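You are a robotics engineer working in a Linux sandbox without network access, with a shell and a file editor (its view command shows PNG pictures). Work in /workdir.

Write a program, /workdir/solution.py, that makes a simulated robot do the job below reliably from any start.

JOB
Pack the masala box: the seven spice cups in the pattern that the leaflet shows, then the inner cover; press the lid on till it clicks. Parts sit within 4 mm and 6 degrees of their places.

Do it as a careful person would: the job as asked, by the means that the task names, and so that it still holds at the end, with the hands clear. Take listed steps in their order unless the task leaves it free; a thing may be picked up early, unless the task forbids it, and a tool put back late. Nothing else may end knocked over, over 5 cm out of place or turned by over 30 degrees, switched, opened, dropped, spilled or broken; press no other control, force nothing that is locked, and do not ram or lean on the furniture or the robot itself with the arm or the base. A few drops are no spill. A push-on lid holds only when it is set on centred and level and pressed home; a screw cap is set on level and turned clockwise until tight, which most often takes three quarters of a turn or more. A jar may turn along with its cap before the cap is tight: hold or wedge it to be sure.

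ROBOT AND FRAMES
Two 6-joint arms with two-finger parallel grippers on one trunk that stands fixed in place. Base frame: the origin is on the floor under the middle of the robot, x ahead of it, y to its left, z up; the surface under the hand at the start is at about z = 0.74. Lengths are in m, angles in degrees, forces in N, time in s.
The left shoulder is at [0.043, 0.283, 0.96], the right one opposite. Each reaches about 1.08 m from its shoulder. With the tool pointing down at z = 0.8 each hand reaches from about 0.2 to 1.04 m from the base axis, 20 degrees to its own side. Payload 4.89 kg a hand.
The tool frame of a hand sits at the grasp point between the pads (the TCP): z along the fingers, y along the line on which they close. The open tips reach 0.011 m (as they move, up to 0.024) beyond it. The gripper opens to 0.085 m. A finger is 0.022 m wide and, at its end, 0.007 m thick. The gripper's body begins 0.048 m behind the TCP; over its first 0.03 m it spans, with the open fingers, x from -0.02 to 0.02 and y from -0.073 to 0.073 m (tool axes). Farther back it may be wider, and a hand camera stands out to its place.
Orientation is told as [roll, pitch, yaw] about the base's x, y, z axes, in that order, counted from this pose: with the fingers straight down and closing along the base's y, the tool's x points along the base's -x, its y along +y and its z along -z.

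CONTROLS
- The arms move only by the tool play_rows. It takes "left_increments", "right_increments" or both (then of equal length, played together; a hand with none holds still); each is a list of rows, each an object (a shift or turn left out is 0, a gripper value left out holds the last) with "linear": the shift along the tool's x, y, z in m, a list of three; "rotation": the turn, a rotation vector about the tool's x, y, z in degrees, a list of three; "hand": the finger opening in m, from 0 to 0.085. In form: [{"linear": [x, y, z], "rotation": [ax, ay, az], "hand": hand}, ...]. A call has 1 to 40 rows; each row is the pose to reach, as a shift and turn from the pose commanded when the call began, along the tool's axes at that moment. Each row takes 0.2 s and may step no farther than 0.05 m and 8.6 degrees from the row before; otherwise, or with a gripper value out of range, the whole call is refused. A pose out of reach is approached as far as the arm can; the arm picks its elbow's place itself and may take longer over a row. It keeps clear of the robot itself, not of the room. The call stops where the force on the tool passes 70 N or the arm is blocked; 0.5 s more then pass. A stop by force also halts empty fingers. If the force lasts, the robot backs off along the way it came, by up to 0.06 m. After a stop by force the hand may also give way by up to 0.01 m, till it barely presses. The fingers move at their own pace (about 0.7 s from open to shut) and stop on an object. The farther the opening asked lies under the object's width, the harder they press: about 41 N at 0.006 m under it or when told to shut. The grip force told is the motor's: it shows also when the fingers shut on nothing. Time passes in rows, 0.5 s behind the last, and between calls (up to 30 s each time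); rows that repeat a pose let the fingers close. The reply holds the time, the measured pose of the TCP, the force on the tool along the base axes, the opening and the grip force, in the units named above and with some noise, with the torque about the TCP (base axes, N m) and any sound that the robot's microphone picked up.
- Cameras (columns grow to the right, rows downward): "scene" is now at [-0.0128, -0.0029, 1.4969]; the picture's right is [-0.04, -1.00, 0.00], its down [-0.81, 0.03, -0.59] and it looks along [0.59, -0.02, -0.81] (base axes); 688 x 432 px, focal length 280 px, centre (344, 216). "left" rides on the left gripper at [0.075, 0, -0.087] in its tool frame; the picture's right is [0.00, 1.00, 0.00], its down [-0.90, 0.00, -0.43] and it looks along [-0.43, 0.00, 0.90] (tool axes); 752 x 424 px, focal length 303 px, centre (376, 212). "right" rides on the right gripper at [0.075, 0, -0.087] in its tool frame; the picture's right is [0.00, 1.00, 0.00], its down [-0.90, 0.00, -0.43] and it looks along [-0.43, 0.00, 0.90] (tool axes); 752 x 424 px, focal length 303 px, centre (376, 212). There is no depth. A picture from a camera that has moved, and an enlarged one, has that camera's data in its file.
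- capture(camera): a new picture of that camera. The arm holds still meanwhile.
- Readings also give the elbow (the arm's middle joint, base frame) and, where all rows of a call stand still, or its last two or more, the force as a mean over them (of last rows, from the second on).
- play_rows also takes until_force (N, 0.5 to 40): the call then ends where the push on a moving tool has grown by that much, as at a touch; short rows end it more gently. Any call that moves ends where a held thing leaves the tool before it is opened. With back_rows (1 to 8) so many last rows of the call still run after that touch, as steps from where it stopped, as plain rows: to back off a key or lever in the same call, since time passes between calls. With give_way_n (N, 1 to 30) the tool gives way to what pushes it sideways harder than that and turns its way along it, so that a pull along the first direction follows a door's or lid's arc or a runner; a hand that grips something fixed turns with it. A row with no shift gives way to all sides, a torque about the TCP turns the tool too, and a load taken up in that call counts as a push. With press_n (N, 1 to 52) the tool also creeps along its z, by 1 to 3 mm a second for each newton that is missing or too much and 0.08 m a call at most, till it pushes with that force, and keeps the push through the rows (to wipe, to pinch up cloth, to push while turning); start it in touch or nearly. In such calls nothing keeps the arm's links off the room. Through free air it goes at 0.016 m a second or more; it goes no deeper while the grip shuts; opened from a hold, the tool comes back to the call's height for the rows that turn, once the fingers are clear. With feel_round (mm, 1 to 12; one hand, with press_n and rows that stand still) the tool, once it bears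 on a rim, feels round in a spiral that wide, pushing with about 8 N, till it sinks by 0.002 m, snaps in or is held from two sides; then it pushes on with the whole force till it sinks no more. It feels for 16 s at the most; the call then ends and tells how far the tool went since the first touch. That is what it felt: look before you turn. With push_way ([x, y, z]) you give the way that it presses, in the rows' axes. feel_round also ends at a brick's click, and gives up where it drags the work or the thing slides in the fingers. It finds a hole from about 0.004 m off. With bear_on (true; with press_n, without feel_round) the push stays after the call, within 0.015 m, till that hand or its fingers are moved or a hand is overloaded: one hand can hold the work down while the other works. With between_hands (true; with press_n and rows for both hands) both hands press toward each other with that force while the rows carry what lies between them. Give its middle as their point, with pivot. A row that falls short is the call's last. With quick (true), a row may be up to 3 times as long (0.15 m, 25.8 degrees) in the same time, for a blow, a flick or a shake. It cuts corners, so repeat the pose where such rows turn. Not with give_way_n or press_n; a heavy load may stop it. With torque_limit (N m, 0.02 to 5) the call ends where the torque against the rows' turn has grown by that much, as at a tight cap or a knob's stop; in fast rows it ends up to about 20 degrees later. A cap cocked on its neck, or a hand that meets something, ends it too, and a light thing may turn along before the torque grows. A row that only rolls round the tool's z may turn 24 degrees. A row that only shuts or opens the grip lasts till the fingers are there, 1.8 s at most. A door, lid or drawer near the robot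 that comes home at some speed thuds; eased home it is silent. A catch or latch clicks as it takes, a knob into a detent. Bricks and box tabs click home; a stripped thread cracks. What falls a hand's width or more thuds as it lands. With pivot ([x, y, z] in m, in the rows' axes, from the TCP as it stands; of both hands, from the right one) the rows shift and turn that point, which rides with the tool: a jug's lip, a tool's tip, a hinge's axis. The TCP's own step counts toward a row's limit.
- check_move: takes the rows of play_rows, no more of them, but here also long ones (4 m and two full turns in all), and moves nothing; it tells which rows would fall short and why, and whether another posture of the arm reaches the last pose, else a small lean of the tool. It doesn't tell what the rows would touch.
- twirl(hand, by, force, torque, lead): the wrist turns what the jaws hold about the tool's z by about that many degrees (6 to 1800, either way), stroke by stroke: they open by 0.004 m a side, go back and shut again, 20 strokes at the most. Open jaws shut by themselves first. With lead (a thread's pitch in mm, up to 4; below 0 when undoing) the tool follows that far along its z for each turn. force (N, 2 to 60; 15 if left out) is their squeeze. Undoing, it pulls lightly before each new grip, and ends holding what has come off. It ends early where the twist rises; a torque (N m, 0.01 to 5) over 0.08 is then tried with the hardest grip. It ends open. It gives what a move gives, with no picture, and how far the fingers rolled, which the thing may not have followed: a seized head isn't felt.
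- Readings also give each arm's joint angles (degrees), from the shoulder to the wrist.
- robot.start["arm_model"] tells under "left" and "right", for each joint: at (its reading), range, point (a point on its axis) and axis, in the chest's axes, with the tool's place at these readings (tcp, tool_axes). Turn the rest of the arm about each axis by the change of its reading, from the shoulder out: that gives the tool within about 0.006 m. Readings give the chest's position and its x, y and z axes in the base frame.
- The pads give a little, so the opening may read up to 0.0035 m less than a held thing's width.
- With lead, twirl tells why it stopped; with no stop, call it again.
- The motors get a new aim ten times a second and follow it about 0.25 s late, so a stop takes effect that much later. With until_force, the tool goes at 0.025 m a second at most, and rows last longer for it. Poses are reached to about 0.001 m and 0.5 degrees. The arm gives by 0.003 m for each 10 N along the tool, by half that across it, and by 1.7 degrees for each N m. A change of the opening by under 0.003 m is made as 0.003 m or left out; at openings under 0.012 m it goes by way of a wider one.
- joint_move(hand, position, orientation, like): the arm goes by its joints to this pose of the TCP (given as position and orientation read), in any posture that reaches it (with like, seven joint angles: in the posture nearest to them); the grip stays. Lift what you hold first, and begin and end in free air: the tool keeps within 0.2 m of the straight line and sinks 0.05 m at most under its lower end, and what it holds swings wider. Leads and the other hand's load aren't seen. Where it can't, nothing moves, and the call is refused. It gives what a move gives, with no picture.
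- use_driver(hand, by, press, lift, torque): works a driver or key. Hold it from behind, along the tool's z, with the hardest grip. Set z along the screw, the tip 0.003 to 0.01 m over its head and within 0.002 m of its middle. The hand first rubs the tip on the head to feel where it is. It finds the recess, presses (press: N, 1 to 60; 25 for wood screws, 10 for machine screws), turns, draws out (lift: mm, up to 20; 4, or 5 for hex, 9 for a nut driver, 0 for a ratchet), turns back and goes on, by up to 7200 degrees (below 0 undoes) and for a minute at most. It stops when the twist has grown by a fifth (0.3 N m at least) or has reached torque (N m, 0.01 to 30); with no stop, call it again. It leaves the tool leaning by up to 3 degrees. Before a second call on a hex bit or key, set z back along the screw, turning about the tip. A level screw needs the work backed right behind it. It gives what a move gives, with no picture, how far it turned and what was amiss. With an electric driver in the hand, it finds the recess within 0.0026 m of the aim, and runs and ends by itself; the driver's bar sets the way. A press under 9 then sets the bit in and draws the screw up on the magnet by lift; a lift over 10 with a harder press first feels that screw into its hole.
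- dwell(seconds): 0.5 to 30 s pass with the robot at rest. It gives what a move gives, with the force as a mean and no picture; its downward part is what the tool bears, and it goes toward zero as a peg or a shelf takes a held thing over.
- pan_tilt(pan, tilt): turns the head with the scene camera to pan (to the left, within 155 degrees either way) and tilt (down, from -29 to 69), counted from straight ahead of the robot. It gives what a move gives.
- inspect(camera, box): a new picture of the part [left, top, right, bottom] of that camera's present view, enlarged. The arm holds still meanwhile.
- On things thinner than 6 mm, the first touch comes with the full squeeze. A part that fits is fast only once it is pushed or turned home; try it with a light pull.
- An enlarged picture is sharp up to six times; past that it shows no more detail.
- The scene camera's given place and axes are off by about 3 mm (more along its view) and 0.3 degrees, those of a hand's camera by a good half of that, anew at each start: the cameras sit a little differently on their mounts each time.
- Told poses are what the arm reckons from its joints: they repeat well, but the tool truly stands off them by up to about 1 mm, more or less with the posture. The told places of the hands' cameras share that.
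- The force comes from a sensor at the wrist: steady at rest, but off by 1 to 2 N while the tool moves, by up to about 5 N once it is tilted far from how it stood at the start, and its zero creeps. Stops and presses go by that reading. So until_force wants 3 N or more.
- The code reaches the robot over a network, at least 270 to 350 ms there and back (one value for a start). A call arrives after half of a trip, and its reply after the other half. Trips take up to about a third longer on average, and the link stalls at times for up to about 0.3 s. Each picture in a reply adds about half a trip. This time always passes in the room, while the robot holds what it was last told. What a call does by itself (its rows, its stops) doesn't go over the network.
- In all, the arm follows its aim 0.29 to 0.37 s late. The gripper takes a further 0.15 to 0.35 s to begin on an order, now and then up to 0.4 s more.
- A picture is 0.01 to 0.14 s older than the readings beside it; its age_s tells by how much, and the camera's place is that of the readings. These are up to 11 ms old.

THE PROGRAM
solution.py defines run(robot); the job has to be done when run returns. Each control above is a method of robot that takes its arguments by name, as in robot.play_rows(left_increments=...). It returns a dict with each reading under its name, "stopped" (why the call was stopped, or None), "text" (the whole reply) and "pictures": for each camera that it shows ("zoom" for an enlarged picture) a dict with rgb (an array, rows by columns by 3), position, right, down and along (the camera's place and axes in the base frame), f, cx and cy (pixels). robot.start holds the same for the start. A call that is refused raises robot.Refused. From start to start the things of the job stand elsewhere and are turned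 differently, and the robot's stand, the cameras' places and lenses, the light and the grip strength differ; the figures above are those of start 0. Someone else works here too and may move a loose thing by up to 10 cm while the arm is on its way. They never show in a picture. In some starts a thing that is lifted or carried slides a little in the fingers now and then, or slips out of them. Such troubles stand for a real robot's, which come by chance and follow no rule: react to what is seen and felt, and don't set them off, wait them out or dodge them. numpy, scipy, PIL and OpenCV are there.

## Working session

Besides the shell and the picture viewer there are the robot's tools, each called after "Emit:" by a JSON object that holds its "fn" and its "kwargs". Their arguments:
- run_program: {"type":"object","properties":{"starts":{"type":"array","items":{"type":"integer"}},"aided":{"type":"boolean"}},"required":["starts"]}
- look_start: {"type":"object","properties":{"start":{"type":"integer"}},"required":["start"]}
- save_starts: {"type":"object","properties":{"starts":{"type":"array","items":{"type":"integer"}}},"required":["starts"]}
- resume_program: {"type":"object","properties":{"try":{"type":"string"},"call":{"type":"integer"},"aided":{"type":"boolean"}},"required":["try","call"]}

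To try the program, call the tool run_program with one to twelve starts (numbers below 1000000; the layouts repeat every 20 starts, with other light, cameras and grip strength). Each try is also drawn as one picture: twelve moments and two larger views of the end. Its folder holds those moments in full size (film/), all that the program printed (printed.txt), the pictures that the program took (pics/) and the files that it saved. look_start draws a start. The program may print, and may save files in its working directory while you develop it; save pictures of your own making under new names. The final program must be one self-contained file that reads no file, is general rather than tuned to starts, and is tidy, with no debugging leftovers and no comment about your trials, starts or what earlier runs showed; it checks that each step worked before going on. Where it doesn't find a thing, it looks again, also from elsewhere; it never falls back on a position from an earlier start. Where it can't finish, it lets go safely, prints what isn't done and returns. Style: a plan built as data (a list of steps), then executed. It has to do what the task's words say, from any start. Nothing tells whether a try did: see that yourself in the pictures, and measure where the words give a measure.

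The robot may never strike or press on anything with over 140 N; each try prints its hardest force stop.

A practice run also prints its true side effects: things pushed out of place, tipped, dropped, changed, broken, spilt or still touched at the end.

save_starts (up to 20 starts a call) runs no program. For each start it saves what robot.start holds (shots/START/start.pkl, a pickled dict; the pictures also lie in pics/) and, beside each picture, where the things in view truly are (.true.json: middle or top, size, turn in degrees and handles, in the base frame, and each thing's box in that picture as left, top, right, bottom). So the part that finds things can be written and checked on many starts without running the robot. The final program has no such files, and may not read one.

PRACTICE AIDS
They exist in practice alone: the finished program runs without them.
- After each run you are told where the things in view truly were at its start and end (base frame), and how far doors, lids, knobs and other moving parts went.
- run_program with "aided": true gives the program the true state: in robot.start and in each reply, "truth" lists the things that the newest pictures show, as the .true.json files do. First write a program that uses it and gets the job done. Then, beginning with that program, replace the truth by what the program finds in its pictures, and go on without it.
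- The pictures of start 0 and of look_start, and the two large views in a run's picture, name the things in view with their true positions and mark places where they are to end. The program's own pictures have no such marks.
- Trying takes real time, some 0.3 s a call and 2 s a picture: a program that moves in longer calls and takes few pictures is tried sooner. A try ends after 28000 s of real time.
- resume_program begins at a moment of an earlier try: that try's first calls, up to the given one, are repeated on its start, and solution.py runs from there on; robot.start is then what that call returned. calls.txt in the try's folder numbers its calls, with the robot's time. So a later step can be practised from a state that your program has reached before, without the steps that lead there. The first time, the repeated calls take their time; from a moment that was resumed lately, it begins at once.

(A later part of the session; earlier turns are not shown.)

View /workdir/view/scenes0.png

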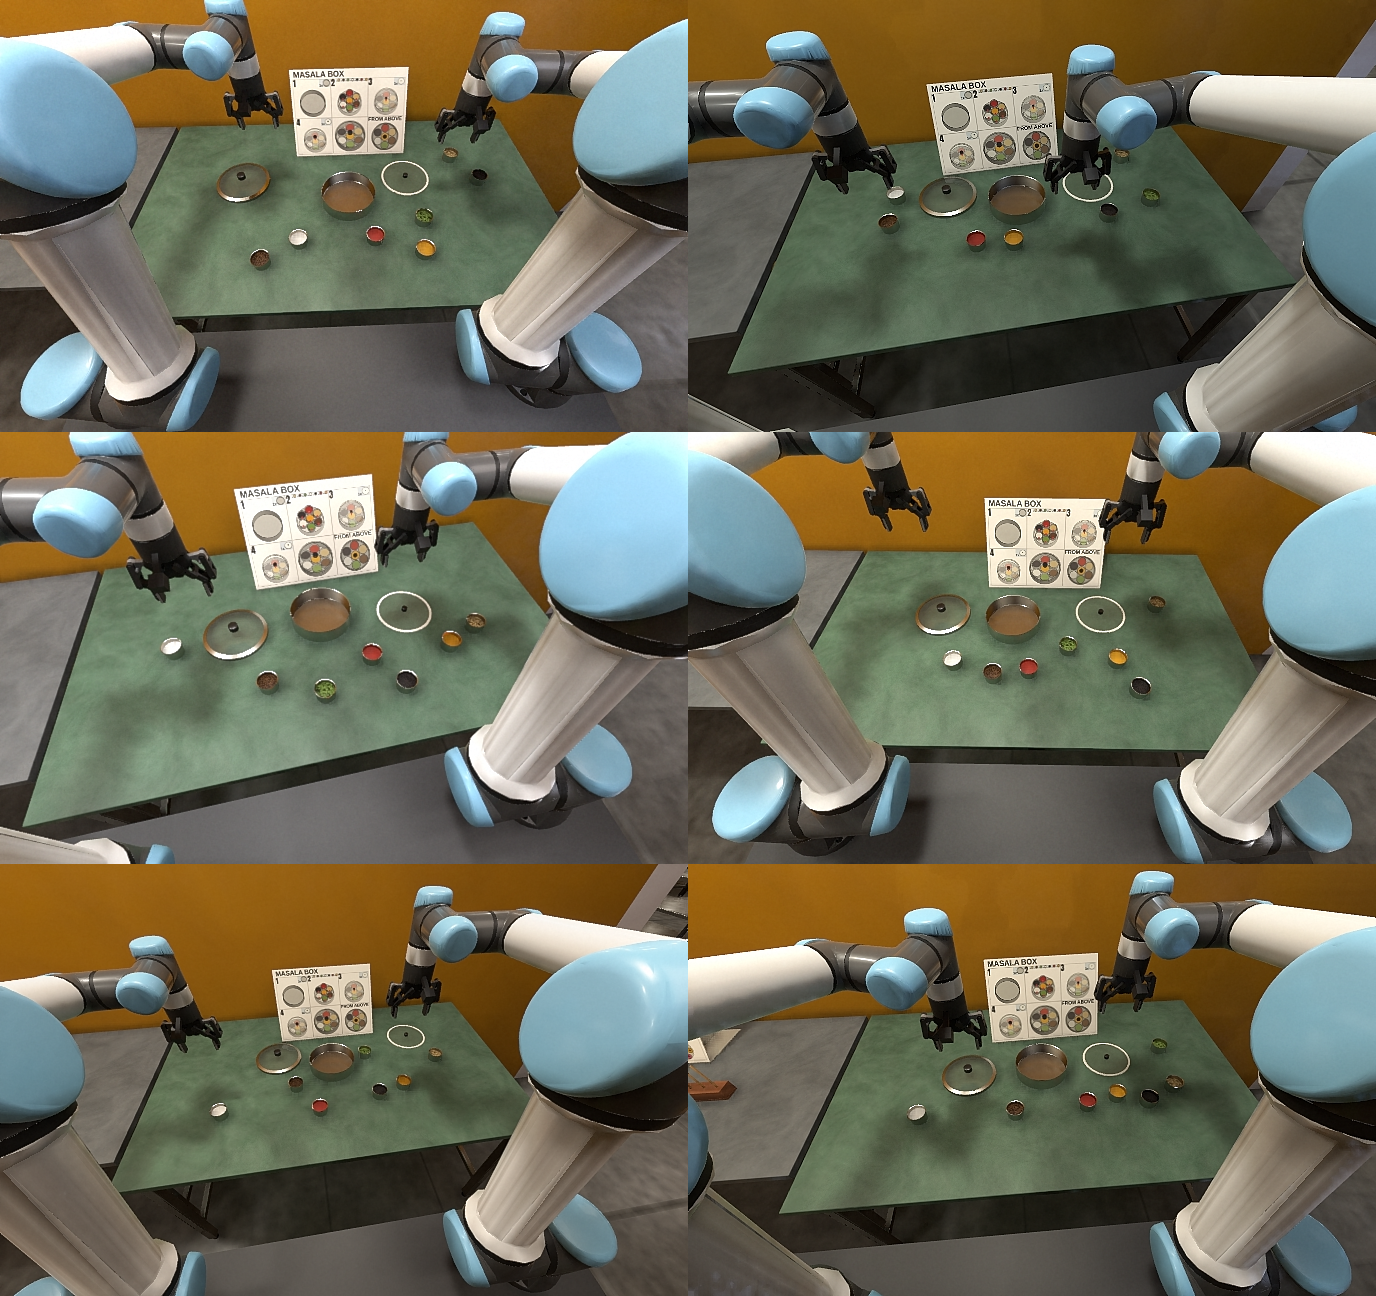

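```bash
cd /workdir; cat > solution.py <<'E'
import numpy as np, json
def run(robot):
    tr=robot.start['truth']
    print(type(tr)); print(json.dumps(tr)[:3000])
    things = tr if isinstance(tr,list) else tr.get('things',tr)
    sc=robot.start['pictures']['scene']
    def proj(p):
        d=np.array(p)-sc['position']; z=d@sc['along']
        return sc['cx']+sc['f']*(d@sc['right'])/z, sc['cy']+sc['f']*(d@sc['down'])/z
    B={t['name']:t for t in things}
    b=B['round masala box']['centre']
    if 'masala box leaflet' in B: c=B['masala box leaflet']['centre']
    else: c=[b[0]+0.3,b[1],0.873]
    u,v=proj(c)
    r=robot.inspect(camera='scene',box=[int(u-80),int(v-55),int(u+80),int(v+55)])
    print(r['text']); print({k:(a.shape if hasattr(a,'shape') and a.ndim>1 else a) for k,a in r['pictures']['zoom'].items()})
    for du,dv in((-35,-20),(35,-20),(-35,25),(35,25)):
        r=robot.inspect(camera='scene',box=[int(u+du-40),int(v+dv-28),int(u+du+40),int(v+dv+28)])
    for n in ('round masala box','domed masala box lid','white-rimmed inner cover','chilli powder cup'):
        u,v=proj(B[n]['centre'])
        r=robot.inspect(camera='scene',box=[int(u-45),int(v-30),int(u+45),int(v+30)])
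E
```

```text
(no output)
```

Emit:
{"fn": "run_program", "kwargs": {"starts": [0], "aided": true}}

```text
start 0: the program ran to its end; ended at 4 s after 9 calls; force stops 0; side effects: none; picture: runs/003_start0/film.png
truly, at the start (base frame, m): round masala box middle [0.599, -0.044, 0.764], turned -94.0 degrees; turmeric cup middle [0.383, -0.262, 0.758], turned -4.0 degrees; chilli powder cup middle [0.436, -0.119, 0.758], turned 132.0 degrees; mustard seed cup middle [0.67, -0.517, 0.758], turned -120.0 degrees; salt cup middle [0.433, 0.116, 0.758], turned -103.0 degrees; cardamom cup middle [0.5, -0.282, 0.758], turned -6.0 degrees; cumin cup middle [0.368, 0.222, 0.758], turned -54.0 degrees; coriander seed cup middle [0.791, -0.445, 0.758], turned -69.0 degrees; white-rimmed inner cover middle [0.699, -0.258, 0.749], turned -93.0 degrees; domed masala box lid middle [0.694, 0.331, 0.763], turned -70.0 degrees; masala box leaflet middle [0.924, -0.063, 0.873], turned -89.0 degrees
truly, at the end (base frame, m): round masala box middle [0.599, -0.044, 0.764], turned -94.0 degrees; turmeric cup middle [0.383, -0.262, 0.758], turned -4.0 degrees; chilli powder cup middle [0.436, -0.119, 0.758], turned 132.0 degrees; mustard seed cup middle [0.67, -0.517, 0.758], turned -120.0 degrees; salt cup middle [0.433, 0.116, 0.758], turned -103.0 degrees; cardamom cup middle [0.5, -0.282, 0.758], turned -6.0 degrees; cumin cup middle [0.368, 0.222, 0.758], turned -54.0 degrees; coriander seed cup middle [0.791, -0.445, 0.758], turned -69.0 degrees; white-rimmed inner cover middle [0.699, -0.258, 0.749], turned -93.0 degrees; domed masala box lid middle [0.694, 0.331, 0.763], turned -70.0 degrees; masala box leaflet middle [0.924, -0.063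, 0.873], turned -89.0 degrees
<class 'list'>
[{"name": "round masala box", "centre": [0.599, -0.044, 0.764], "size": [0.182, 0.182, 0.049], "yaw": -94.0, "tilt": 0, "foot_top_z": [0.74, 0.789]}, {"name": "turmeric cup", "centre": [0.383, -0.262, 0.758], "size": [0.056, 0.056, 0.036], "yaw": -4.0, "tilt": 0, "foot_top_z": [0.74, 0.776]}, {"name": "chilli powder cup", "centre": [0.436, -0.119, 0.758], "size": [0.056, 0.056, 0.036], "yaw": 132.0, "tilt": 0, "foot_top_z": [0.74, 0.776]}, {"name": "mustard seed cup", "centre": [0.67, -0.517, 0.758], "size": [0.056, 0.056, 0.036], "yaw": -120.0, "tilt": 0, "foot_top_z": [0.74, 0.776]}, {"name": "salt cup", "centre": [0.433, 0.116, 0.758], "size": [0.056, 0.056, 0.036], "yaw": -103.0, "tilt": 0, "foot_top_z": [0.74, 0.776]}, {"name": "cardamom cup", "centre": [0.5, -0.282, 0.758], "size": [0.056, 0.056, 0.036], "yaw": -6.0, "tilt": 0, "foot_top_z": [0.74, 0.776]}, {"name": "cumin cup", "centre": [0.368, 0.222, 0.758], "size": [0.056, 0.056, 0.036], "yaw": -54.0, "tilt": 0, "foot_top_z": [0.74, 0.776]}, {"name": "coriander seed cup", "centre": [0.791, -0.445, 0.758], "size": [0.056, 0.056, 0.036], "yaw": -69.0, "tilt": 0, "foot_top_z": [0.74, 0.776]}, {"name": "white-rimmed inner cover", "centre": [0.699, -0.258, 0.749], "size": [0.174, 0.174, 0.019], "yaw": -93.0, "tilt": 0, "foot_top_z": [0.74, 0.759]}, {"name": "domed masala box lid", "centre": [0.694, 0.331, 0.763], "size": [0.189, 0.189, 0.046], "yaw": -70.0, "tilt": 0, "foot_top_z": [0.74, 0.786]}, {"name": "masala box leaflet", "centre": [0.924, -0.063, 0.873], "size": [0.42, 0.193, 0.265], "yaw": -89.0, "tilt": 0, "foot_top_z": [0.74, 1.005]}]
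3.93 times; it has an f, cx and cy of its own
{'position': array([-0.0128, -0.0029,  1.4969]), 'right': array([-0.0393, -0.9992,  0.    ]), 'down': array([-0.8079,  0.0318, -0.5885]), 'along': array([ 0.5881, -0.0231, -0.8085]), 'f': 1099.3, 'cx': 320.4, 'cy': 624.4, 'age_s': 0.021, 'rgb': (432, 688, 3)}
```

```bash
cd /workdir; ls runs/003_start0 runs/003_start0/*/; cat runs/003_start0/calls.txt; cat > dev/mont.py <<'E'
import sys, cv2, numpy as np
out=sys.argv[1]; cols=int(sys.argv[2]); fs=sys.argv[3:]
ims=[cv2.imread(f) for f in fs]
h=max(i.shape[0] for i in ims); w=max(i.shape[1] for i in ims)
L=[]
for f,i in zip(fs,ims):
    c=np.zeros((h,w,3),np.uint8); c[:i.shape[0],:i.shape[1]]=i
    cv2.putText(c,f.split('/')[-1],(3,14),0,0.45,(0,255,255),1); L.append(c)
while len(L)%cols: L.append(np.zeros((h,w,3),np.uint8))
m=np.vstack([np.hstack(L[i:i+cols]) for i in range(0,len(L),cols)])
if m.shape[1]>1600: m=cv2.resize(m,None,fx=1600/m.shape[1],fy=1600/m.shape[1],interpolation=cv2.INTER_AREA)
cv2.imwrite(out,m)
E
python3 dev/mont.py view/a.png 2 $(ls runs/003_start0/pics/*zoom*.png | head -5); python3 dev/mont.py view/b.png 2 $(ls runs/003_start0/pics/*zoom*.png | tail -4)
```

```text
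runs/003_start0:
calls.txt
film
film.png
pics
printed.txt
solution.py

runs/003_start0/film/:
00_0s.png
01_0s.png
02_0s.png
03_0s.png
04_0s.png
05_0s.png
06_4s.png
07_4s.png
08_4s.png
09_4s.png
10_4s.png
11_4s.png

runs/003_start0/pics/:
000_left.json
000_left.png
000_right.json
000_right.png
000_scene.json
000_scene.png
001_zoom.json
001_zoom.png
002_zoom.json
002_zoom.png
003_zoom.json
003_zoom.png
004_zoom.json
004_zoom.png
005_zoom.json
005_zoom.png
006_zoom.json
006_zoom.png
007_zoom.json
007_zoom.png
008_zoom.json
008_zoom.png
009_zoom.json
009_zoom.png
1 0.2 s inspect
2 0.7 s inspect
3 1.2 s inspect
4 1.7 s inspect
5 2.1 s inspect
6 2.6 s inspect
7 3.1 s inspect
8 3.6 s inspect
9 4.1 s inspect
```

View /workdir/view/a.png

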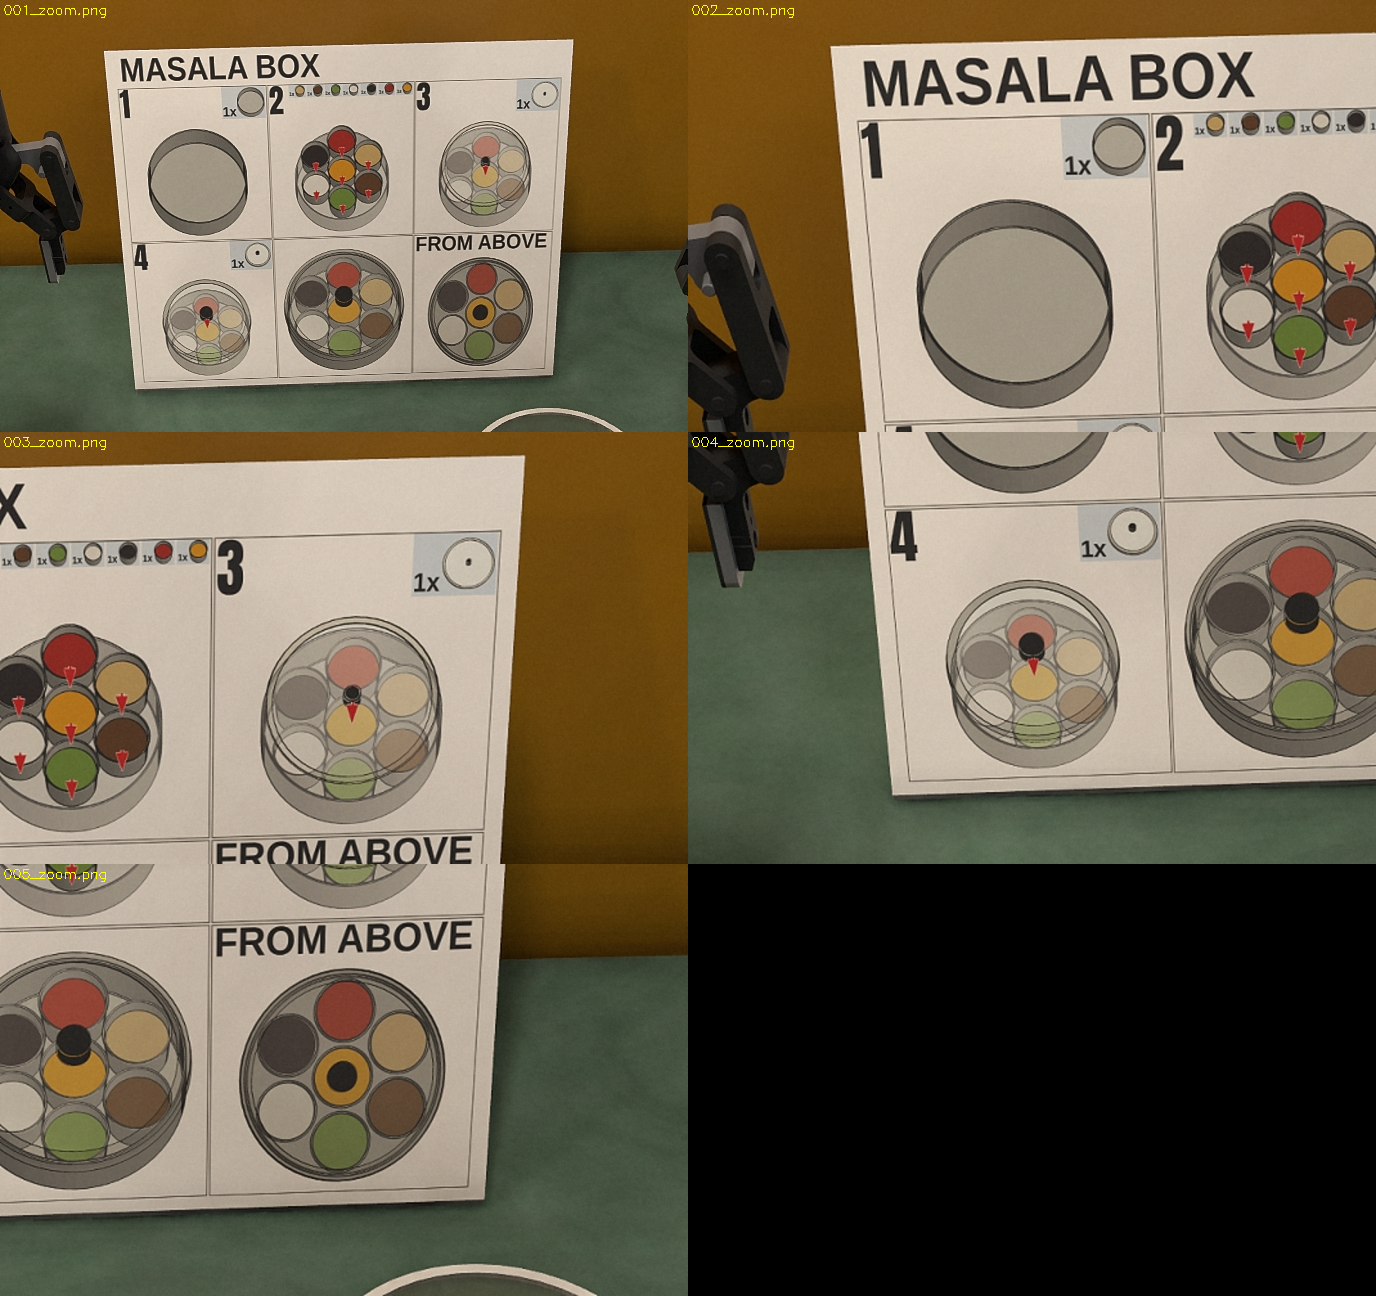

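View /workdir/view/b.png

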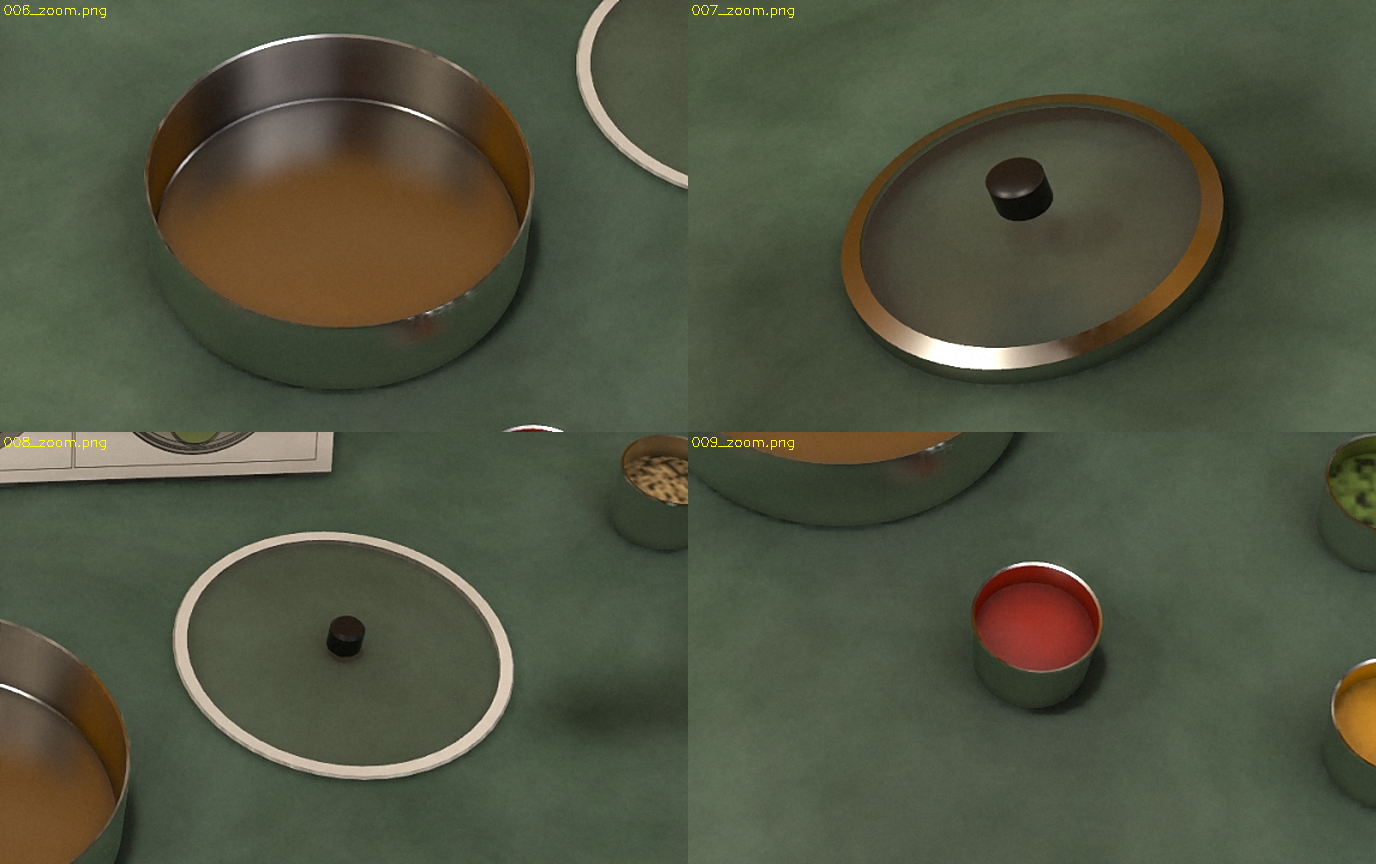

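```bash
cd /workdir; cat > dev/leaf.py <<'E'
import pickle, json, numpy as np, cv2
L=[]
for s in range(20):
    d=pickle.load(open(f'shots/{s}/start.pkl','rb'))
    sc=d['pictures']['scene']
    T={t['name']:t for t in json.load(open(f'shots/{s}/pics/000_scene.true.json'))['things']}
    b=T['round masala box']['centre']
    c=T['masala box leaflet']['centre'] if 'masala box leaflet' in T else [b[0]+.27,b[1],.873]
    dd=np.array(c)-sc['position']; z=dd@sc['along']
    u,v=sc['cx']+sc['f']*(dd@sc['right'])/z, sc['cy']+sc['f']*(dd@sc['down'])/z
    im=cv2.getRectSubPix(sc['rgb'],(170,120),(u,v))
    im=cv2.resize(im,None,fx=2.2,fy=2.2,interpolation=cv2.INTER_CUBIC)
    cv2.putText(im,str(s),(3,16),0,0.6,(255,255,0),2)
    L.append(im)
cv2.imwrite('view/a.png',np.vstack([np.hstack(L[i:i+4]) for i in range(0,20,4)])[:,:,::-1])
E
python3 dev/leaf.py
```

```text
(no output)
```

View /workdir/view/a.png

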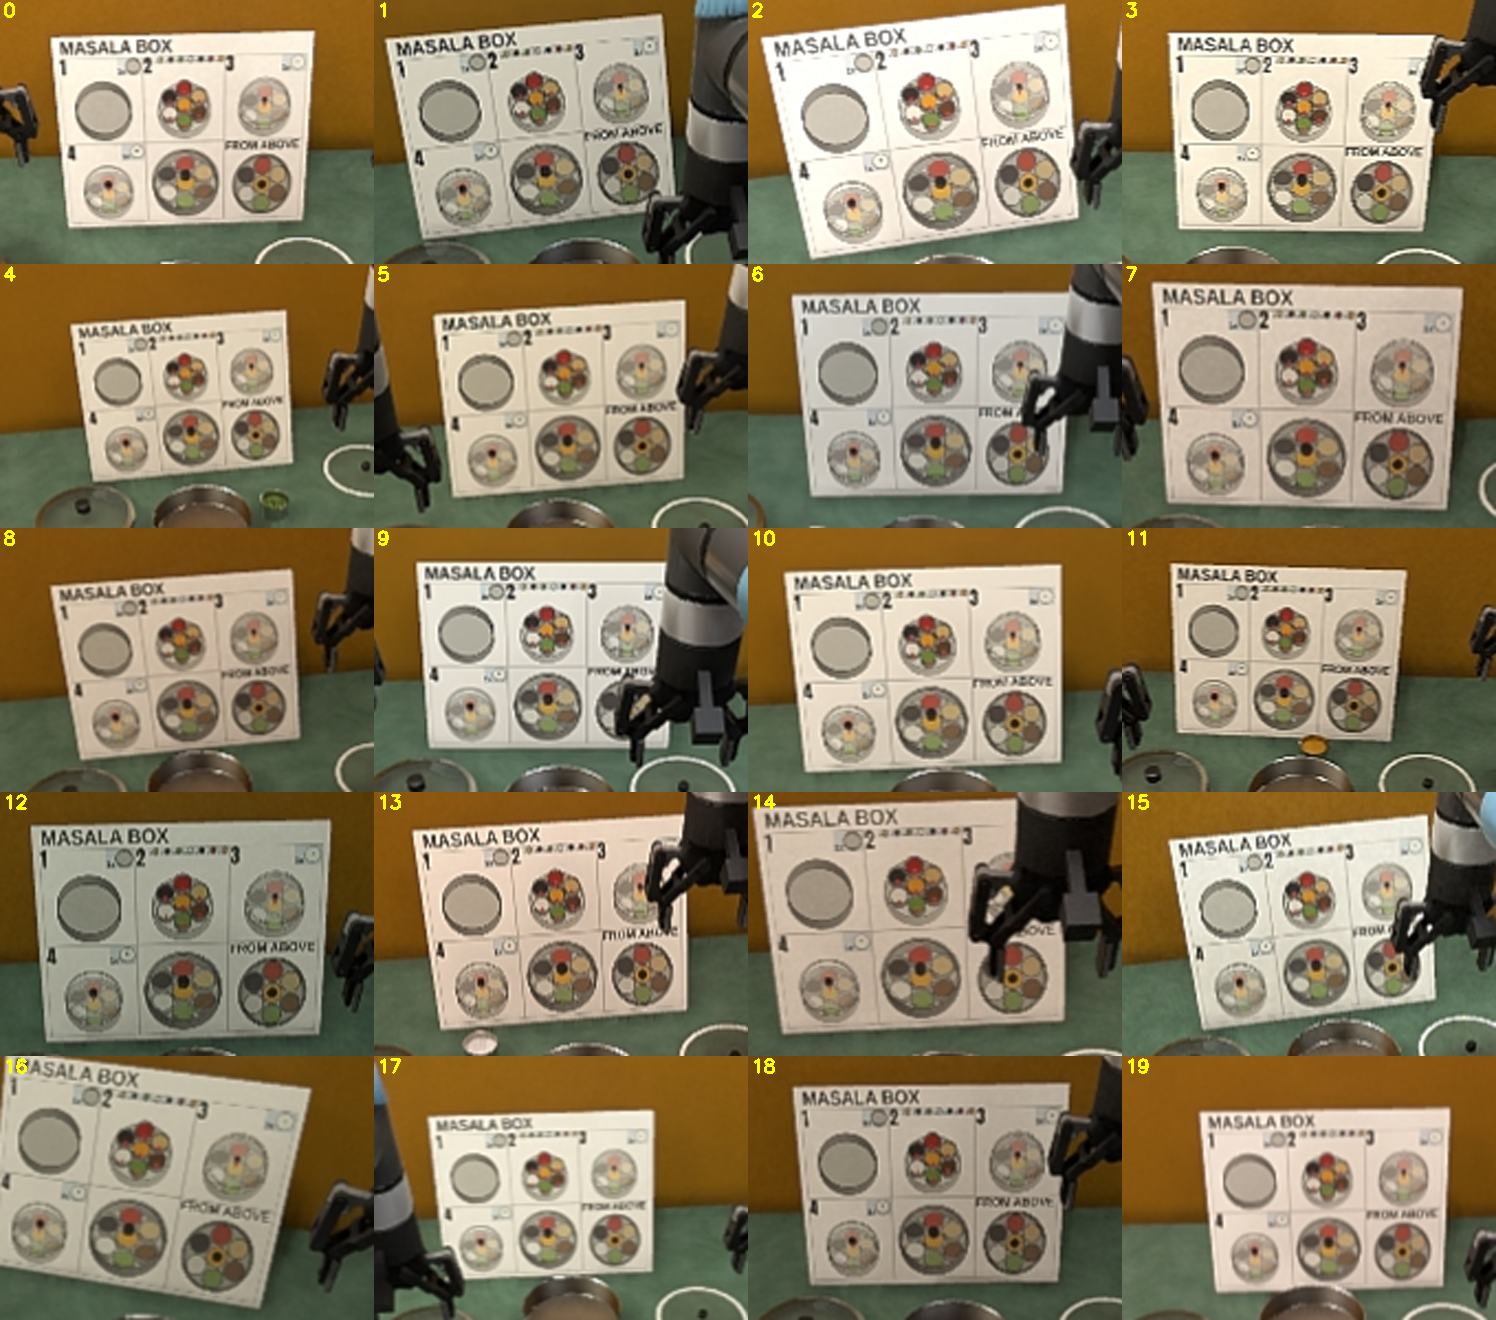

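```bash
cd /workdir; cat > dev/lib0.py <<'E'
import numpy as np, json, cv2, pickle
from scipy.spatial.transform import Rotation as Rot
R0=np.diag([-1.,1.,-1.])
def ori(yaw,pitch=0,roll=0): return Rot.from_euler('xyz',[roll,pitch,yaw],degrees=True).as_matrix()@R0
class Bot:
    def __init__(s,robot):
        s.r=robot; s.last=dict(robot.start); s.T={}; s.note(robot.start)
    def note(s,rep):
        for k,v in rep.items():
            if k!='pictures': s.last[k]=v
        for t in rep.get('truth',[]) or []: s.T[t['name']]=t
        return rep
    def pose(s,h):
        o=s.last[h+'_orientation']; return np.array(s.last[h+'_position']), ori(o[2],o[1],o[0])
    def rows(s,h,p,R=None,hand=None,step=0.04,hold=0):
        p0,Rc=s.pose(h); R=Rc if R is None else R
        d=Rc.T@(np.array(p)-p0); rv=Rot.from_matrix(Rc.T@R).as_rotvec(degrees=True)
        n=int(max(1,np.ceil(np.linalg.norm(d)/step),np.ceil(np.linalg.norm(rv)/8)))
        rows=[{'linear':list(d*k/n),'rotation':list(rv*k/n)} for k in list(range(1,n+1))+[n]*hold]
        if hand is not None:
            for r in rows: r['hand']=hand
        return rows
    def go(s,h,p,R=None,hand=None,step=0.04,hold=0,**kw):
        return s.note(s.r.play_rows(**{h+'_increments':s.rows(h,p,R,hand,step,hold)},**kw))
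    def grip(s,h,w,n=1): return s.note(s.r.play_rows(**{h+'_increments':[{'hand':w}]*n}))
    def cap(s,c): return s.note(s.r.capture(camera=c))
    def show(s,h,tag,rep=None):
        l=s.last
        print(tag,'t',l['time_s'],l[h+'_position'],l[h+'_orientation'],'F',l[h+'_wrist_force'],'M',l[h+'_wrist_torque'],'op',l[h+'_opening'],'g',l[h+'_grasp_force'],'stop',l['stopped'])
    def c(s,n):
        return np.array([t for k,t in s.T.items() if n in k][0]['centre'])
    def t(s,n):
        t=[t for k,t in s.T.items() if n in k][0]; return t['centre'],t['tilt'],t['foot_top_z']
E
cat > dev/e1.py <<'E'
def run(robot):
    b=Bot(robot); h='right'
    c=b.c('chilli')
    r=b.go(h,[0.5,-0.42,0.85],ori(0),hand=0.0); print(r['text'], list(r.keys()), list(r['pictures'].keys()))
    for w in (0.0,0.02,0.035,0.06,0.085):
        b.grip(h,w); b.go(h,[0.5,-0.42,0.775],ori(0)); b.show(h,'pre')
        r=b.go(h,[0.5,-0.42,0.74],ori(0),step=0.002,until_force=3); b.show(h,f'table {w}')
        if w==0: print(r['text'])
        b.note(robot.dwell(seconds=0.5)); b.show(h,'  dwell')
        b.go(h,[0.5,-0.42,0.80],ori(0))
    b.go(h,[0.5,-0.42,0.86],ori(0),hand=0.025)
    b.go(h,[c[0],c[1],0.86],ori(0)); b.cap(h)
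    b.go(h,[c[0],c[1],0.805],ori(0)); b.cap(h)
    b.go(h,[c[0],c[1],0.765],ori(0),step=0.002,until_force=3); b.show(h,'fill'); b.cap(h)
    b.note(robot.dwell(seconds=0.5)); b.show(h,'  dwell')
    p,_=b.pose(h)
    b.go(h,p+[0,0,0.002],ori(0)); b.show(h,'up')
    for w in (0.03,0.034,0.038,0.042,0.046):
        b.grip(h,w); b.show(h,f'open {w}')
    b.cap(h); print(b.t('chilli'))
    b.go(h,p+[0,0,0.03],ori(0),step=0.005); b.cap(h); b.show(h,'lift'); print(b.t('chilli'))
    b.note(robot.dwell(seconds=3)); b.show(h,'  dwell'); b.cap(h); print(b.t('chilli'))
    b.note(robot.inspect(camera='scene',box=[330,190,420,250]))
    b.go(h,p+[0,0,0.002],ori(0),step=0.005); b.grip(h,0.025); b.go(h,p+[0,0,0.1],ori(0)); b.cap(h)
E
cat dev/lib0.py dev/e1.py > solution.py
```

```text
(no output)
```

Emit:
{"fn": "run_program", "kwargs": {"starts": [0], "aided": true}}

```text
start 0: the program ran to its end; ended at 78 s after 50 calls; force stops 0; side effects: none; picture: runs/004_start0/film.png
truly, at the start (base frame, m): round masala box middle [0.599, -0.044, 0.764], turned -94.0 degrees; turmeric cup middle [0.383, -0.262, 0.758], turned -4.0 degrees; chilli powder cup middle [0.436, -0.119, 0.758], turned 132.0 degrees; mustard seed cup middle [0.67, -0.517, 0.758], turned -120.0 degrees; salt cup middle [0.433, 0.116, 0.758], turned -103.0 degrees; cardamom cup middle [0.5, -0.282, 0.758], turned -6.0 degrees; cumin cup middle [0.368, 0.222, 0.758], turned -54.0 degrees; coriander seed cup middle [0.791, -0.445, 0.758], turned -69.0 degrees; white-rimmed inner cover middle [0.699, -0.258, 0.749], turned -93.0 degrees; domed masala box lid middle [0.694, 0.331, 0.763], turned -70.0 degrees; masala box leaflet middle [0.924, -0.063, 0.873], turned -89.0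 degrees
truly, at the end (base frame, m): round masala box middle [0.599, -0.044, 0.764], turned -94.0 degrees; turmeric cup middle [0.383, -0.262, 0.758], turned -4.0 degrees; chilli powder cup middle [0.486, -0.159, 0.758], turned 134.0 degrees; mustard seed cup middle [0.67, -0.517, 0.758], turned -120.0 degrees; salt cup middle [0.433, 0.116, 0.758], turned -103.0 degrees; cardamom cup middle [0.5, -0.282, 0.758], turned -6.0 degrees; cumin cup middle [0.368, 0.222, 0.758], turned -54.0 degrees; white-rimmed inner cover middle [0.699, -0.258, 0.749], turned -93.0 degrees; domed masala box lid middle [0.694, 0.331, 0.763], turned -70.0 degrees; masala box leaflet middle [0.924, -0.063, 0.873], turned -89.0 degrees
, 0.2, 0.4] M [-0.03, -0.04, 0.02] op 0.0347 g 0.0 stop None
pre t 27.0 [0.5001, -0.4195, 0.7752] [0.2, 0.1, -0.4] F [0.0, -0.1, 0.3] M [0.0, 0.0, 0.03] op 0.0599 g 0.1 stop None
table 0.06 t 29.9 [0.4994, -0.4203, 0.7589] [0.1, 0.1, 0.1] F [-0.3, -0.7, 0.1] M [0.04, 0.0, 0.02] op 0.0599 g 0.3 stop stopped in row 10 (right hand): the force on the tool changed by as much as was asked; the commanded pose now lies on the row's line, as far along as the tool got
  dwell t 31.2 [0.4996, -0.4202, 0.759] [0.2, 0.1, 0.1] F [-0.1, -0.6, -0.1] M [0.05, 0.03, 0.03] op 0.0599 g 0.2 stop None
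pre t 35.5 [0.5008, -0.42, 0.7747] [0.2, 0.1, -0.4] F [0.5, -0.8, -0.4] M [0.08, 0.12, 0.01] op 0.0848 g 0.0 stop None
table 0.085 t 39.3 [0.4998, -0.4199, 0.7509] [0.1, 0.1, 0.1] F [-0.7, 0.2, 1.1] M [-0.05, -0.11, 0.01] op 0.0848 g 0.1 stop stopped in row 14 (right hand): the force on the tool changed by as much as was asked; the commanded pose now lies on the row's line, as far along as the tool got
  dwell t 40.6 [0.4998, -0.42, 0.7509] [0.1, 0.1, 0.1] F [-1.0, 0.3, 0.6] M [-0.06, -0.13, 0.01] op 0.0848 g 0.1 stop None
fill t 53.2 [0.4364, -0.1191, 0.7647] [0.1, -0.1, 0.1] F [-0.4, -0.9, 0.8] M [0.13, -0.03, 0.04] op 0.0252 g 0.0 stop None
  dwell t 55.0 [0.4365, -0.1191, 0.7648] [0.1, -0.1, 0.1] F [-0.2, -0.8, 1.0] M [0.09, 0.0, 0.03] op 0.0252 g 0.1 stop None
up t 56.1 [0.4365, -0.1192, 0.7672] [0.1, -0.1, -0.4] F [-0.1, -0.9, 0.3] M [0.13, 0.02, 0.04] op 0.0252 g 0.1 stop None
open 0.03 t 57.6 [0.4365, -0.1192, 0.7672] [0.1, -0.1, -0.4] F [-0.3, -0.8, 0.2] M [0.1, -0.02, 0.05] op 0.0304 g 0.1 stop None
open 0.034 t 59.3 [0.4365, -0.1192, 0.7672] [0.1, -0.1, -0.4] F [0.0, -0.8, 0.3] M [0.11, 0.04, 0.05] op 0.0344 g 0.1 stop None
open 0.038 t 61.1 [0.4365, -0.1192, 0.7672] [0.1, -0.1, -0.4] F [0.0, -0.5, 0.4] M [0.07, 0.03, 0.05] op 0.0383 g 0.0 stop None
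open 0.042 t 62.8 [0.4365, -0.1192, 0.7672] [0.1, -0.1, -0.4] F [-0.2, -0.7, 0.2] M [0.09, 0.01, 0.05] op 0.0425 g 0.0 stop None
open 0.046 t 64.5 [0.4365, -0.1192, 0.7672] [0.1, -0.1, -0.4] F [-0.1, -0.8, 0.3] M [0.1, 0.0, 0.05] op 0.0464 g 0.1 stop None
([0.486, -0.159, 0.758], 0, [0.74, 0.776])
lift t 67.1 [0.4364, -0.1184, 0.7945] [0.1, -0.1, 0.1] F [-0.1, -0.5, -0.6] M [0.07, -0.01, 0.0] op 0.0464 g 0.1 stop None
([0.486, -0.159, 0.758], 0, [0.74, 0.776])
  dwell t 71.4 [0.4364, -0.1184, 0.7944] [0.1, -0.1, 0.1] F [0.1, -0.4, -0.6] M [0.07, 0.02, 0.0] op 0.0464 g 0.0 stop None
([0.486, -0.159, 0.758], 0, [0.74, 0.776])
```

```bash
cd /workdir; head -c 3500 runs/004_start0/printed.txt; cat runs/004_start0/calls.txt | tr '\n' ';' | cut -c1-1500; ls runs/004_start0/pics | grep png | tr '\n' ' '
```

```text
time_s: 1.8
left_position: [0.6674, 0.209, 1.0075]
left_orientation: [0.0, 0.0, 0.1]
left_wrist_force: [0.0, 0.1, -0.1]
left_wrist_torque: [-0.02, 0.01, 0.0]
left_opening: 0.0851
left_grasp_force: 0.0
left_joint angles: [7.1, 20.9, 0.0, 85.0, 106.0, 90.0, 7.2]
left_elbow: [0.21, 0.3941, 1.357]
right_position: [0.4998, -0.4208, 0.8504]
right_orientation: [0.2, -0.1, 0.1]
right_wrist_force: [-0.1, -0.6, 1.1]
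right_wrist_torque: [0.07, 0.02, 0.03]
right_opening: 0.0
right_grasp_force: 29.8
right_joint angles: [-17.9, 7.3, 0.0, 130.2, 137.5, 89.8, -18.0]
right_elbow: [0.114, -0.43, 1.3821]
right joints allow a turn about the tool's z of: [190.0, -150.0]
chest position: [-0.0001, 0.0, 0.9599]
chest axes: [[1.0, -0.0001, 0.0], [0.0001, 1.0, 0.0], [0.0, 0.0, 1.0]]
head pan, tilt: [-2.2, 53.9] ['stopped', 'text', 'time_s', 'left_position', 'left_orientation', 'left_wrist_force', 'left_wrist_torque', 'left_opening', 'left_grasp_force', 'left_joint angles', 'left_elbow', 'right_position', 'right_orientation', 'right_wrist_force', 'right_wrist_torque', 'right_opening', 'right_grasp_force', 'right_joint angles', 'right_elbow', "right joints allow a turn about the tool's z of", 'chest position', 'chest axes', 'head pan, tilt', 'truth', 'pictures'] []
pre t 4.3 [0.5001, -0.42, 0.775] [0.1, 0.1, 0.1] F [-0.2, -0.1, 0.7] M [0.01, 0.0, 0.01] op 0.0 g 29.5 stop None
table 0.0 t 6.7 [0.5004, -0.4201, 0.7638] [0.1, 0.1, 0.1] F [-0.2, -0.9, 0.3] M [0.13, 0.01, 0.02] op 0.0 g 28.9 stop stopped in row 8 (right hand): the force on the tool changed by as much as was asked; the commanded pose now lies on the row's line, as far along as the tool got
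time_s: 6.7
left_position: [0.6675, 0.2088, 1.0074]
left_orientation: [0.0, 0.0, 0.1]
left_wrist_force: [-0.1, -0.2, 0.1]
left_wrist_torque: [0.01, -0.01, 0.0]
left_opening: 0.0851
left_grasp_force: 0.1
left_joint angles: [7.2, 21.0, 0.0, 85.0, 106.0, 90.0, 7.3]
left_elbow: [0.21, 0.3941, 1.357]
right_position: [0.5004, -0.4201, 0.7638]
right_orientation: [0.1, 0.1, 0.1]
right_wrist_force: [-0.2, -0.9, 0.3]
right_wrist_torque: [0.13, 0.01, 0.02]
right_opening: 0.0
right_grasp_force: 28.9
right_joint angles: [-17.8, 20.4, 0.0, 133.6, 153.9, 89.9, -17.8]
right_elbow: [0.2029, -0.4589, 1.358]
right joints allow a turn about the tool's z of: [190.0, -150.0]
chest position: [-0.0001, 0.0, 0.9599]
chest axes: [[1.0, 0.0, 0.0], [0.0, 1.0, 0.0], [0.0, 0.0, 1.0]]
head pan, tilt: [-2.2, 53.9]
stopped in row 8 (right hand): the force on the tool changed by as much as was asked; the commanded pose now lies on the row's line, as far along as the tool got
  dwell t 8.0 [0.5004, -0.4202, 0.7638] [0.1, 0.1, 0.1] F [-0.1, -0.5, 0.3] M [0.06, 0.05, 0.03] op 0.0 g 29.8 stop None
pre t 11.9 [0.5004, -0.4198, 0.7747] [0.2, 0.1, 0.1] F [-0.1, -0.4, 0.4] M [0.06, 0.02, 0.02] op 0.02 g 0.1 stop None
table 0.02 t 14.3 [0.5005, -0.42, 0.764] [0.2, 0.1, 0.1] F [0.2, -0.3, 0.6] M [0.02, 0.04, 0.02] op 0.02 g 0.1 stop stopped in row 8 (right hand): the force on the tool changed by as much as was asked; the commanded pose now lies on the row's line, as far along as the tool got
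  dwell t 15.7 [0.5005, -0.42, 0.764] [0.2, 0.1, 0.1] F [0.4, -0.3, 0.2] M [0.01, 0.07, 0.01] op 0.02 g 0.0 stop None
pre t 19.4 [0.5005, -0.4202, 0.7749] [0.2, 0.2, -0.4] F [0.7, 0.1, 0.6] M [-0.01, 0.11, 0.02] op 0.0347 g 0.1 stop None
table 0.035 t 21.9 [0.5008, -0.4202, 0.7632] [0.2, 0.2, 0.1] F [-0.2, 0.5, 1.1] M [-0.09, -0.04, 0.01] op 0.0347 g 0.1 stop stopped in row1 1.8 s play_rows;2 3.0 s play_rows;3 4.3 s play_rows;4 6.7 s play_rows;5 8.0 s dwell;6 9.1 s play_rows;7 10.8 s play_rows;8 11.9 s play_rows;9 14.3 s play_rows;10 15.7 s dwell;11 16.8 s play_rows;12 18.3 s play_rows;13 19.4 s play_rows;14 21.9 s play_rows;15 23.2 s dwell;16 24.4 s play_rows;17 25.9 s play_rows;18 27.0 s play_rows;19 29.9 s play_rows;20 31.2 s dwell;21 32.5 s play_rows;22 34.4 s play_rows;23 35.5 s play_rows;24 39.3 s play_rows;25 40.6 s dwell;26 42.0 s play_rows;27 43.4 s play_rows;28 46.0 s play_rows;29 46.3 s capture;30 47.8 s play_rows;31 48.1 s capture;32 53.2 s play_rows;33 53.5 s capture;34 55.0 s dwell;35 56.1 s play_rows;36 57.6 s play_rows;37 59.3 s play_rows;38 61.1 s play_rows;39 62.8 s play_rows;40 64.5 s play_rows;41 64.8 s capture;42 67.1 s play_rows;43 67.4 s capture;44 71.4 s dwell;45 71.7 s capture;46 72.2 s inspect;47 74.5 s play_rows;48 76.0 s play_rows;49 77.5 s play_rows;50 77.8 s capture;
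000_left.png 000_right.png 000_scene.png 037_right.png 039_right.png 042_right.png 052_right.png 054_right.png 057_right.png 058_zoom.png 063_right.png 
```

View /workdir/runs/004_start0/film.png

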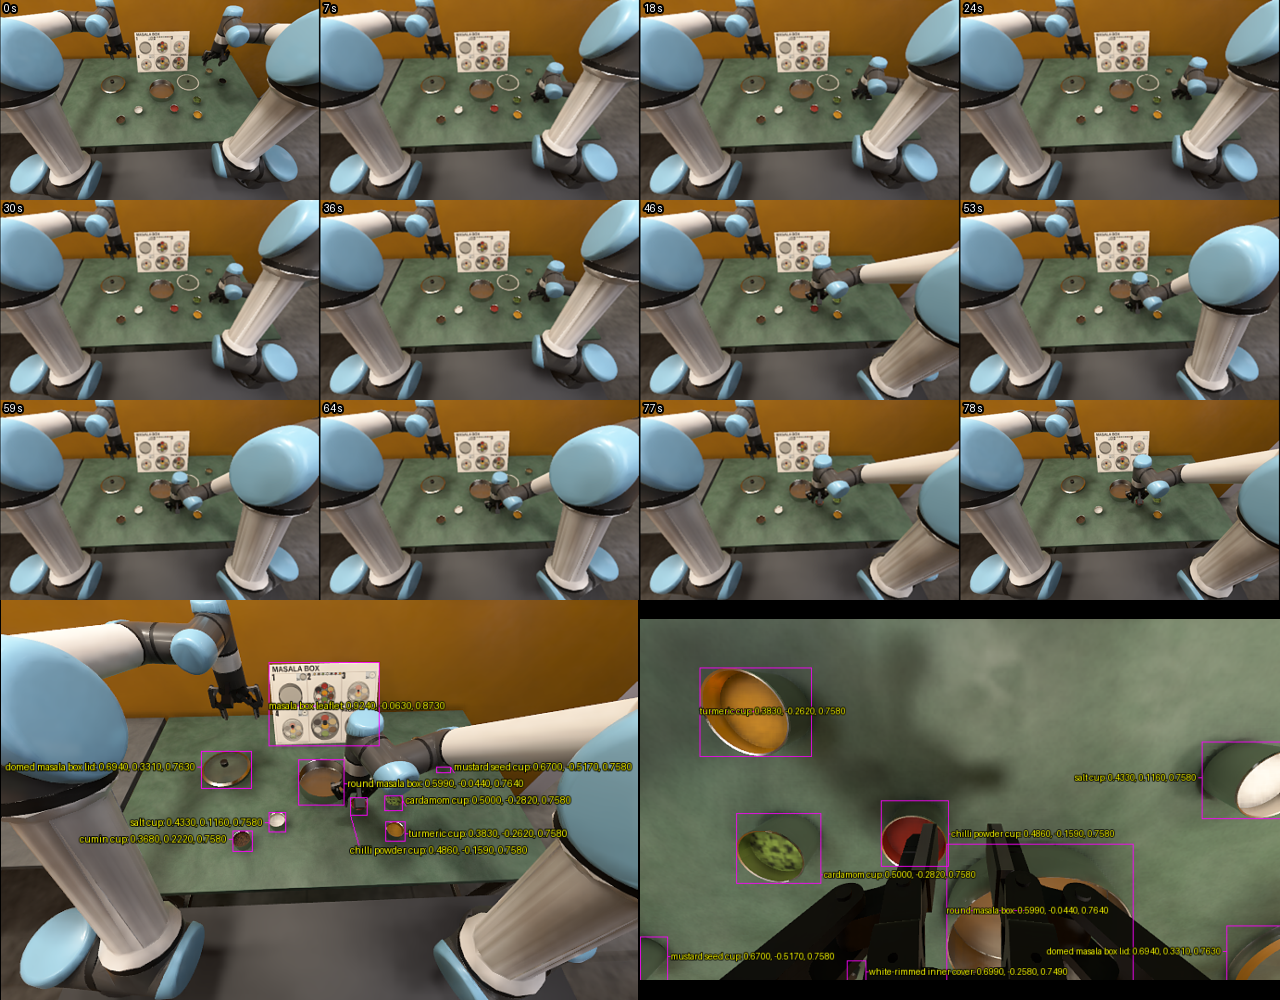

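```bash
cd /workdir; cat > dev/e1.py <<'E'
def run(robot):
    b=Bot(robot); h='right'
    c=b.c('chilli')
    b.go(h,[c[0],c[1],0.86],ori(0),hand=0.025); b.cap(h); c=b.c('chilli')
    b.go(h,[c[0],c[1],0.805],ori(0)); b.cap(h); c=b.c('chilli')
    b.go(h,[c[0],c[1],0.805],ori(0))
    b.go(h,[c[0],c[1],0.765],ori(0),step=0.001,until_force=3); b.show(h,'fill'); b.cap(h)
    b.note(robot.dwell(seconds=0.5)); b.show(h,'  dwell')
    p,_=b.pose(h)
    b.go(h,p+[0,0,0.002],ori(0)); b.show(h,'up')
    for w in (0.03,0.034,0.038,0.042,0.046):
        b.grip(h,w); b.show(h,f'open {w}')
    b.cap(h); print(b.t('chilli'))
    b.go(h,p+[0,0,0.03],ori(0),step=0.005); b.cap(h); b.show(h,'lift'); print(b.t('chilli'))
    b.note(robot.dwell(seconds=3)); b.show(h,'  dwell'); b.cap(h); print(b.t('chilli'))
    b.go(h,p+[0,0,0.002],ori(0),step=0.005); b.grip(h,0.025); b.go(h,p+[0,0,0.1],ori(0)); b.cap(h)
E
cat dev/lib0.py dev/e1.py > solution.py
```

```text
(no output)
```

Emit:
{"fn": "run_program", "kwargs": {"starts": [0], "aided": true}}

```text
start 0: the program crashed; ended at 6 s after 6 calls; force stops 0; side effects: none; picture: runs/005_start0/film.png
truly, at the start (base frame, m): round masala box middle [0.599, -0.044, 0.764], turned -94.0 degrees; turmeric cup middle [0.383, -0.262, 0.758], turned -4.0 degrees; chilli powder cup middle [0.436, -0.119, 0.758], turned 132.0 degrees; mustard seed cup middle [0.67, -0.517, 0.758], turned -120.0 degrees; salt cup middle [0.433, 0.116, 0.758], turned -103.0 degrees; cardamom cup middle [0.5, -0.282, 0.758], turned -6.0 degrees; cumin cup middle [0.368, 0.222, 0.758], turned -54.0 degrees; coriander seed cup middle [0.791, -0.445, 0.758], turned -69.0 degrees; white-rimmed inner cover middle [0.699, -0.258, 0.749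], turned -93.0 degrees; domed masala box lid middle [0.694, 0.331, 0.763], turned -70.0 degrees; masala box leaflet middle [0.924, -0.063, 0.873], turned -89.0 degrees
truly, at the end (base frame, m): round masala box middle [0.599, -0.044, 0.764], turned -94.0 degrees; turmeric cup middle [0.383, -0.262, 0.758], turned -4.0 degrees; chilli powder cup middle [0.436, -0.119, 0.758], turned 132.0 degrees; salt cup middle [0.433, 0.116, 0.758], turned -103.0 degrees; cardamom cup middle [0.5, -0.282, 0.758], turned -6.0 degrees; cumin cup middle [0.368, 0.222, 0.758], turned -54.0 degrees; coriander seed cup middle [0.791, -0.445, 0.758], turned -69.0 degrees; white-rimmed inner cover middle [0.699, -0.258, 0.749], turned -93.0 degrees; domed masala box lid middle [0.694, 0.331, 0.763], turned -70.0 degrees; masala box leaflet middle [0.924, -0.063, 0.873], turned -89.0 degrees
Traceback (most recent call last):
  File "solution.py", line 40, in run
    b.go(h,[c[0],c[1],0.765],ori(0),step=0.001,until_force=3); b.show(h,'fill'); b.cap(h)
    ~~~~^^^^^^^^^^^^^^^^^^^^^^^^^^^^^^^^^^^^^^^^^^^^^^^^^^^^^
  File "solution.py", line 24, in go
    return s.note(s.r.play_rows(**{h+'_increments':s.rows(h,p,R,hand,step,hold)},**kw))
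                  ~~~~~~~~~~~~~^^^^^^^^^^^^^^^^^^^^^^^^^^^^^^^^^^^^^^^^^^^^^^^^^^^^^^^
Refused: the rows must be a list of 1 to 40 entries
```

```bash
cd /workdir; sed -i 's/c\[1\],0.765\],ori(0),step=0.001/c[1],0.775],ori(0),step=0.001/' dev/e1.py; cat dev/lib0.py dev/e1.py > solution.py
```

```text
(no output)
```

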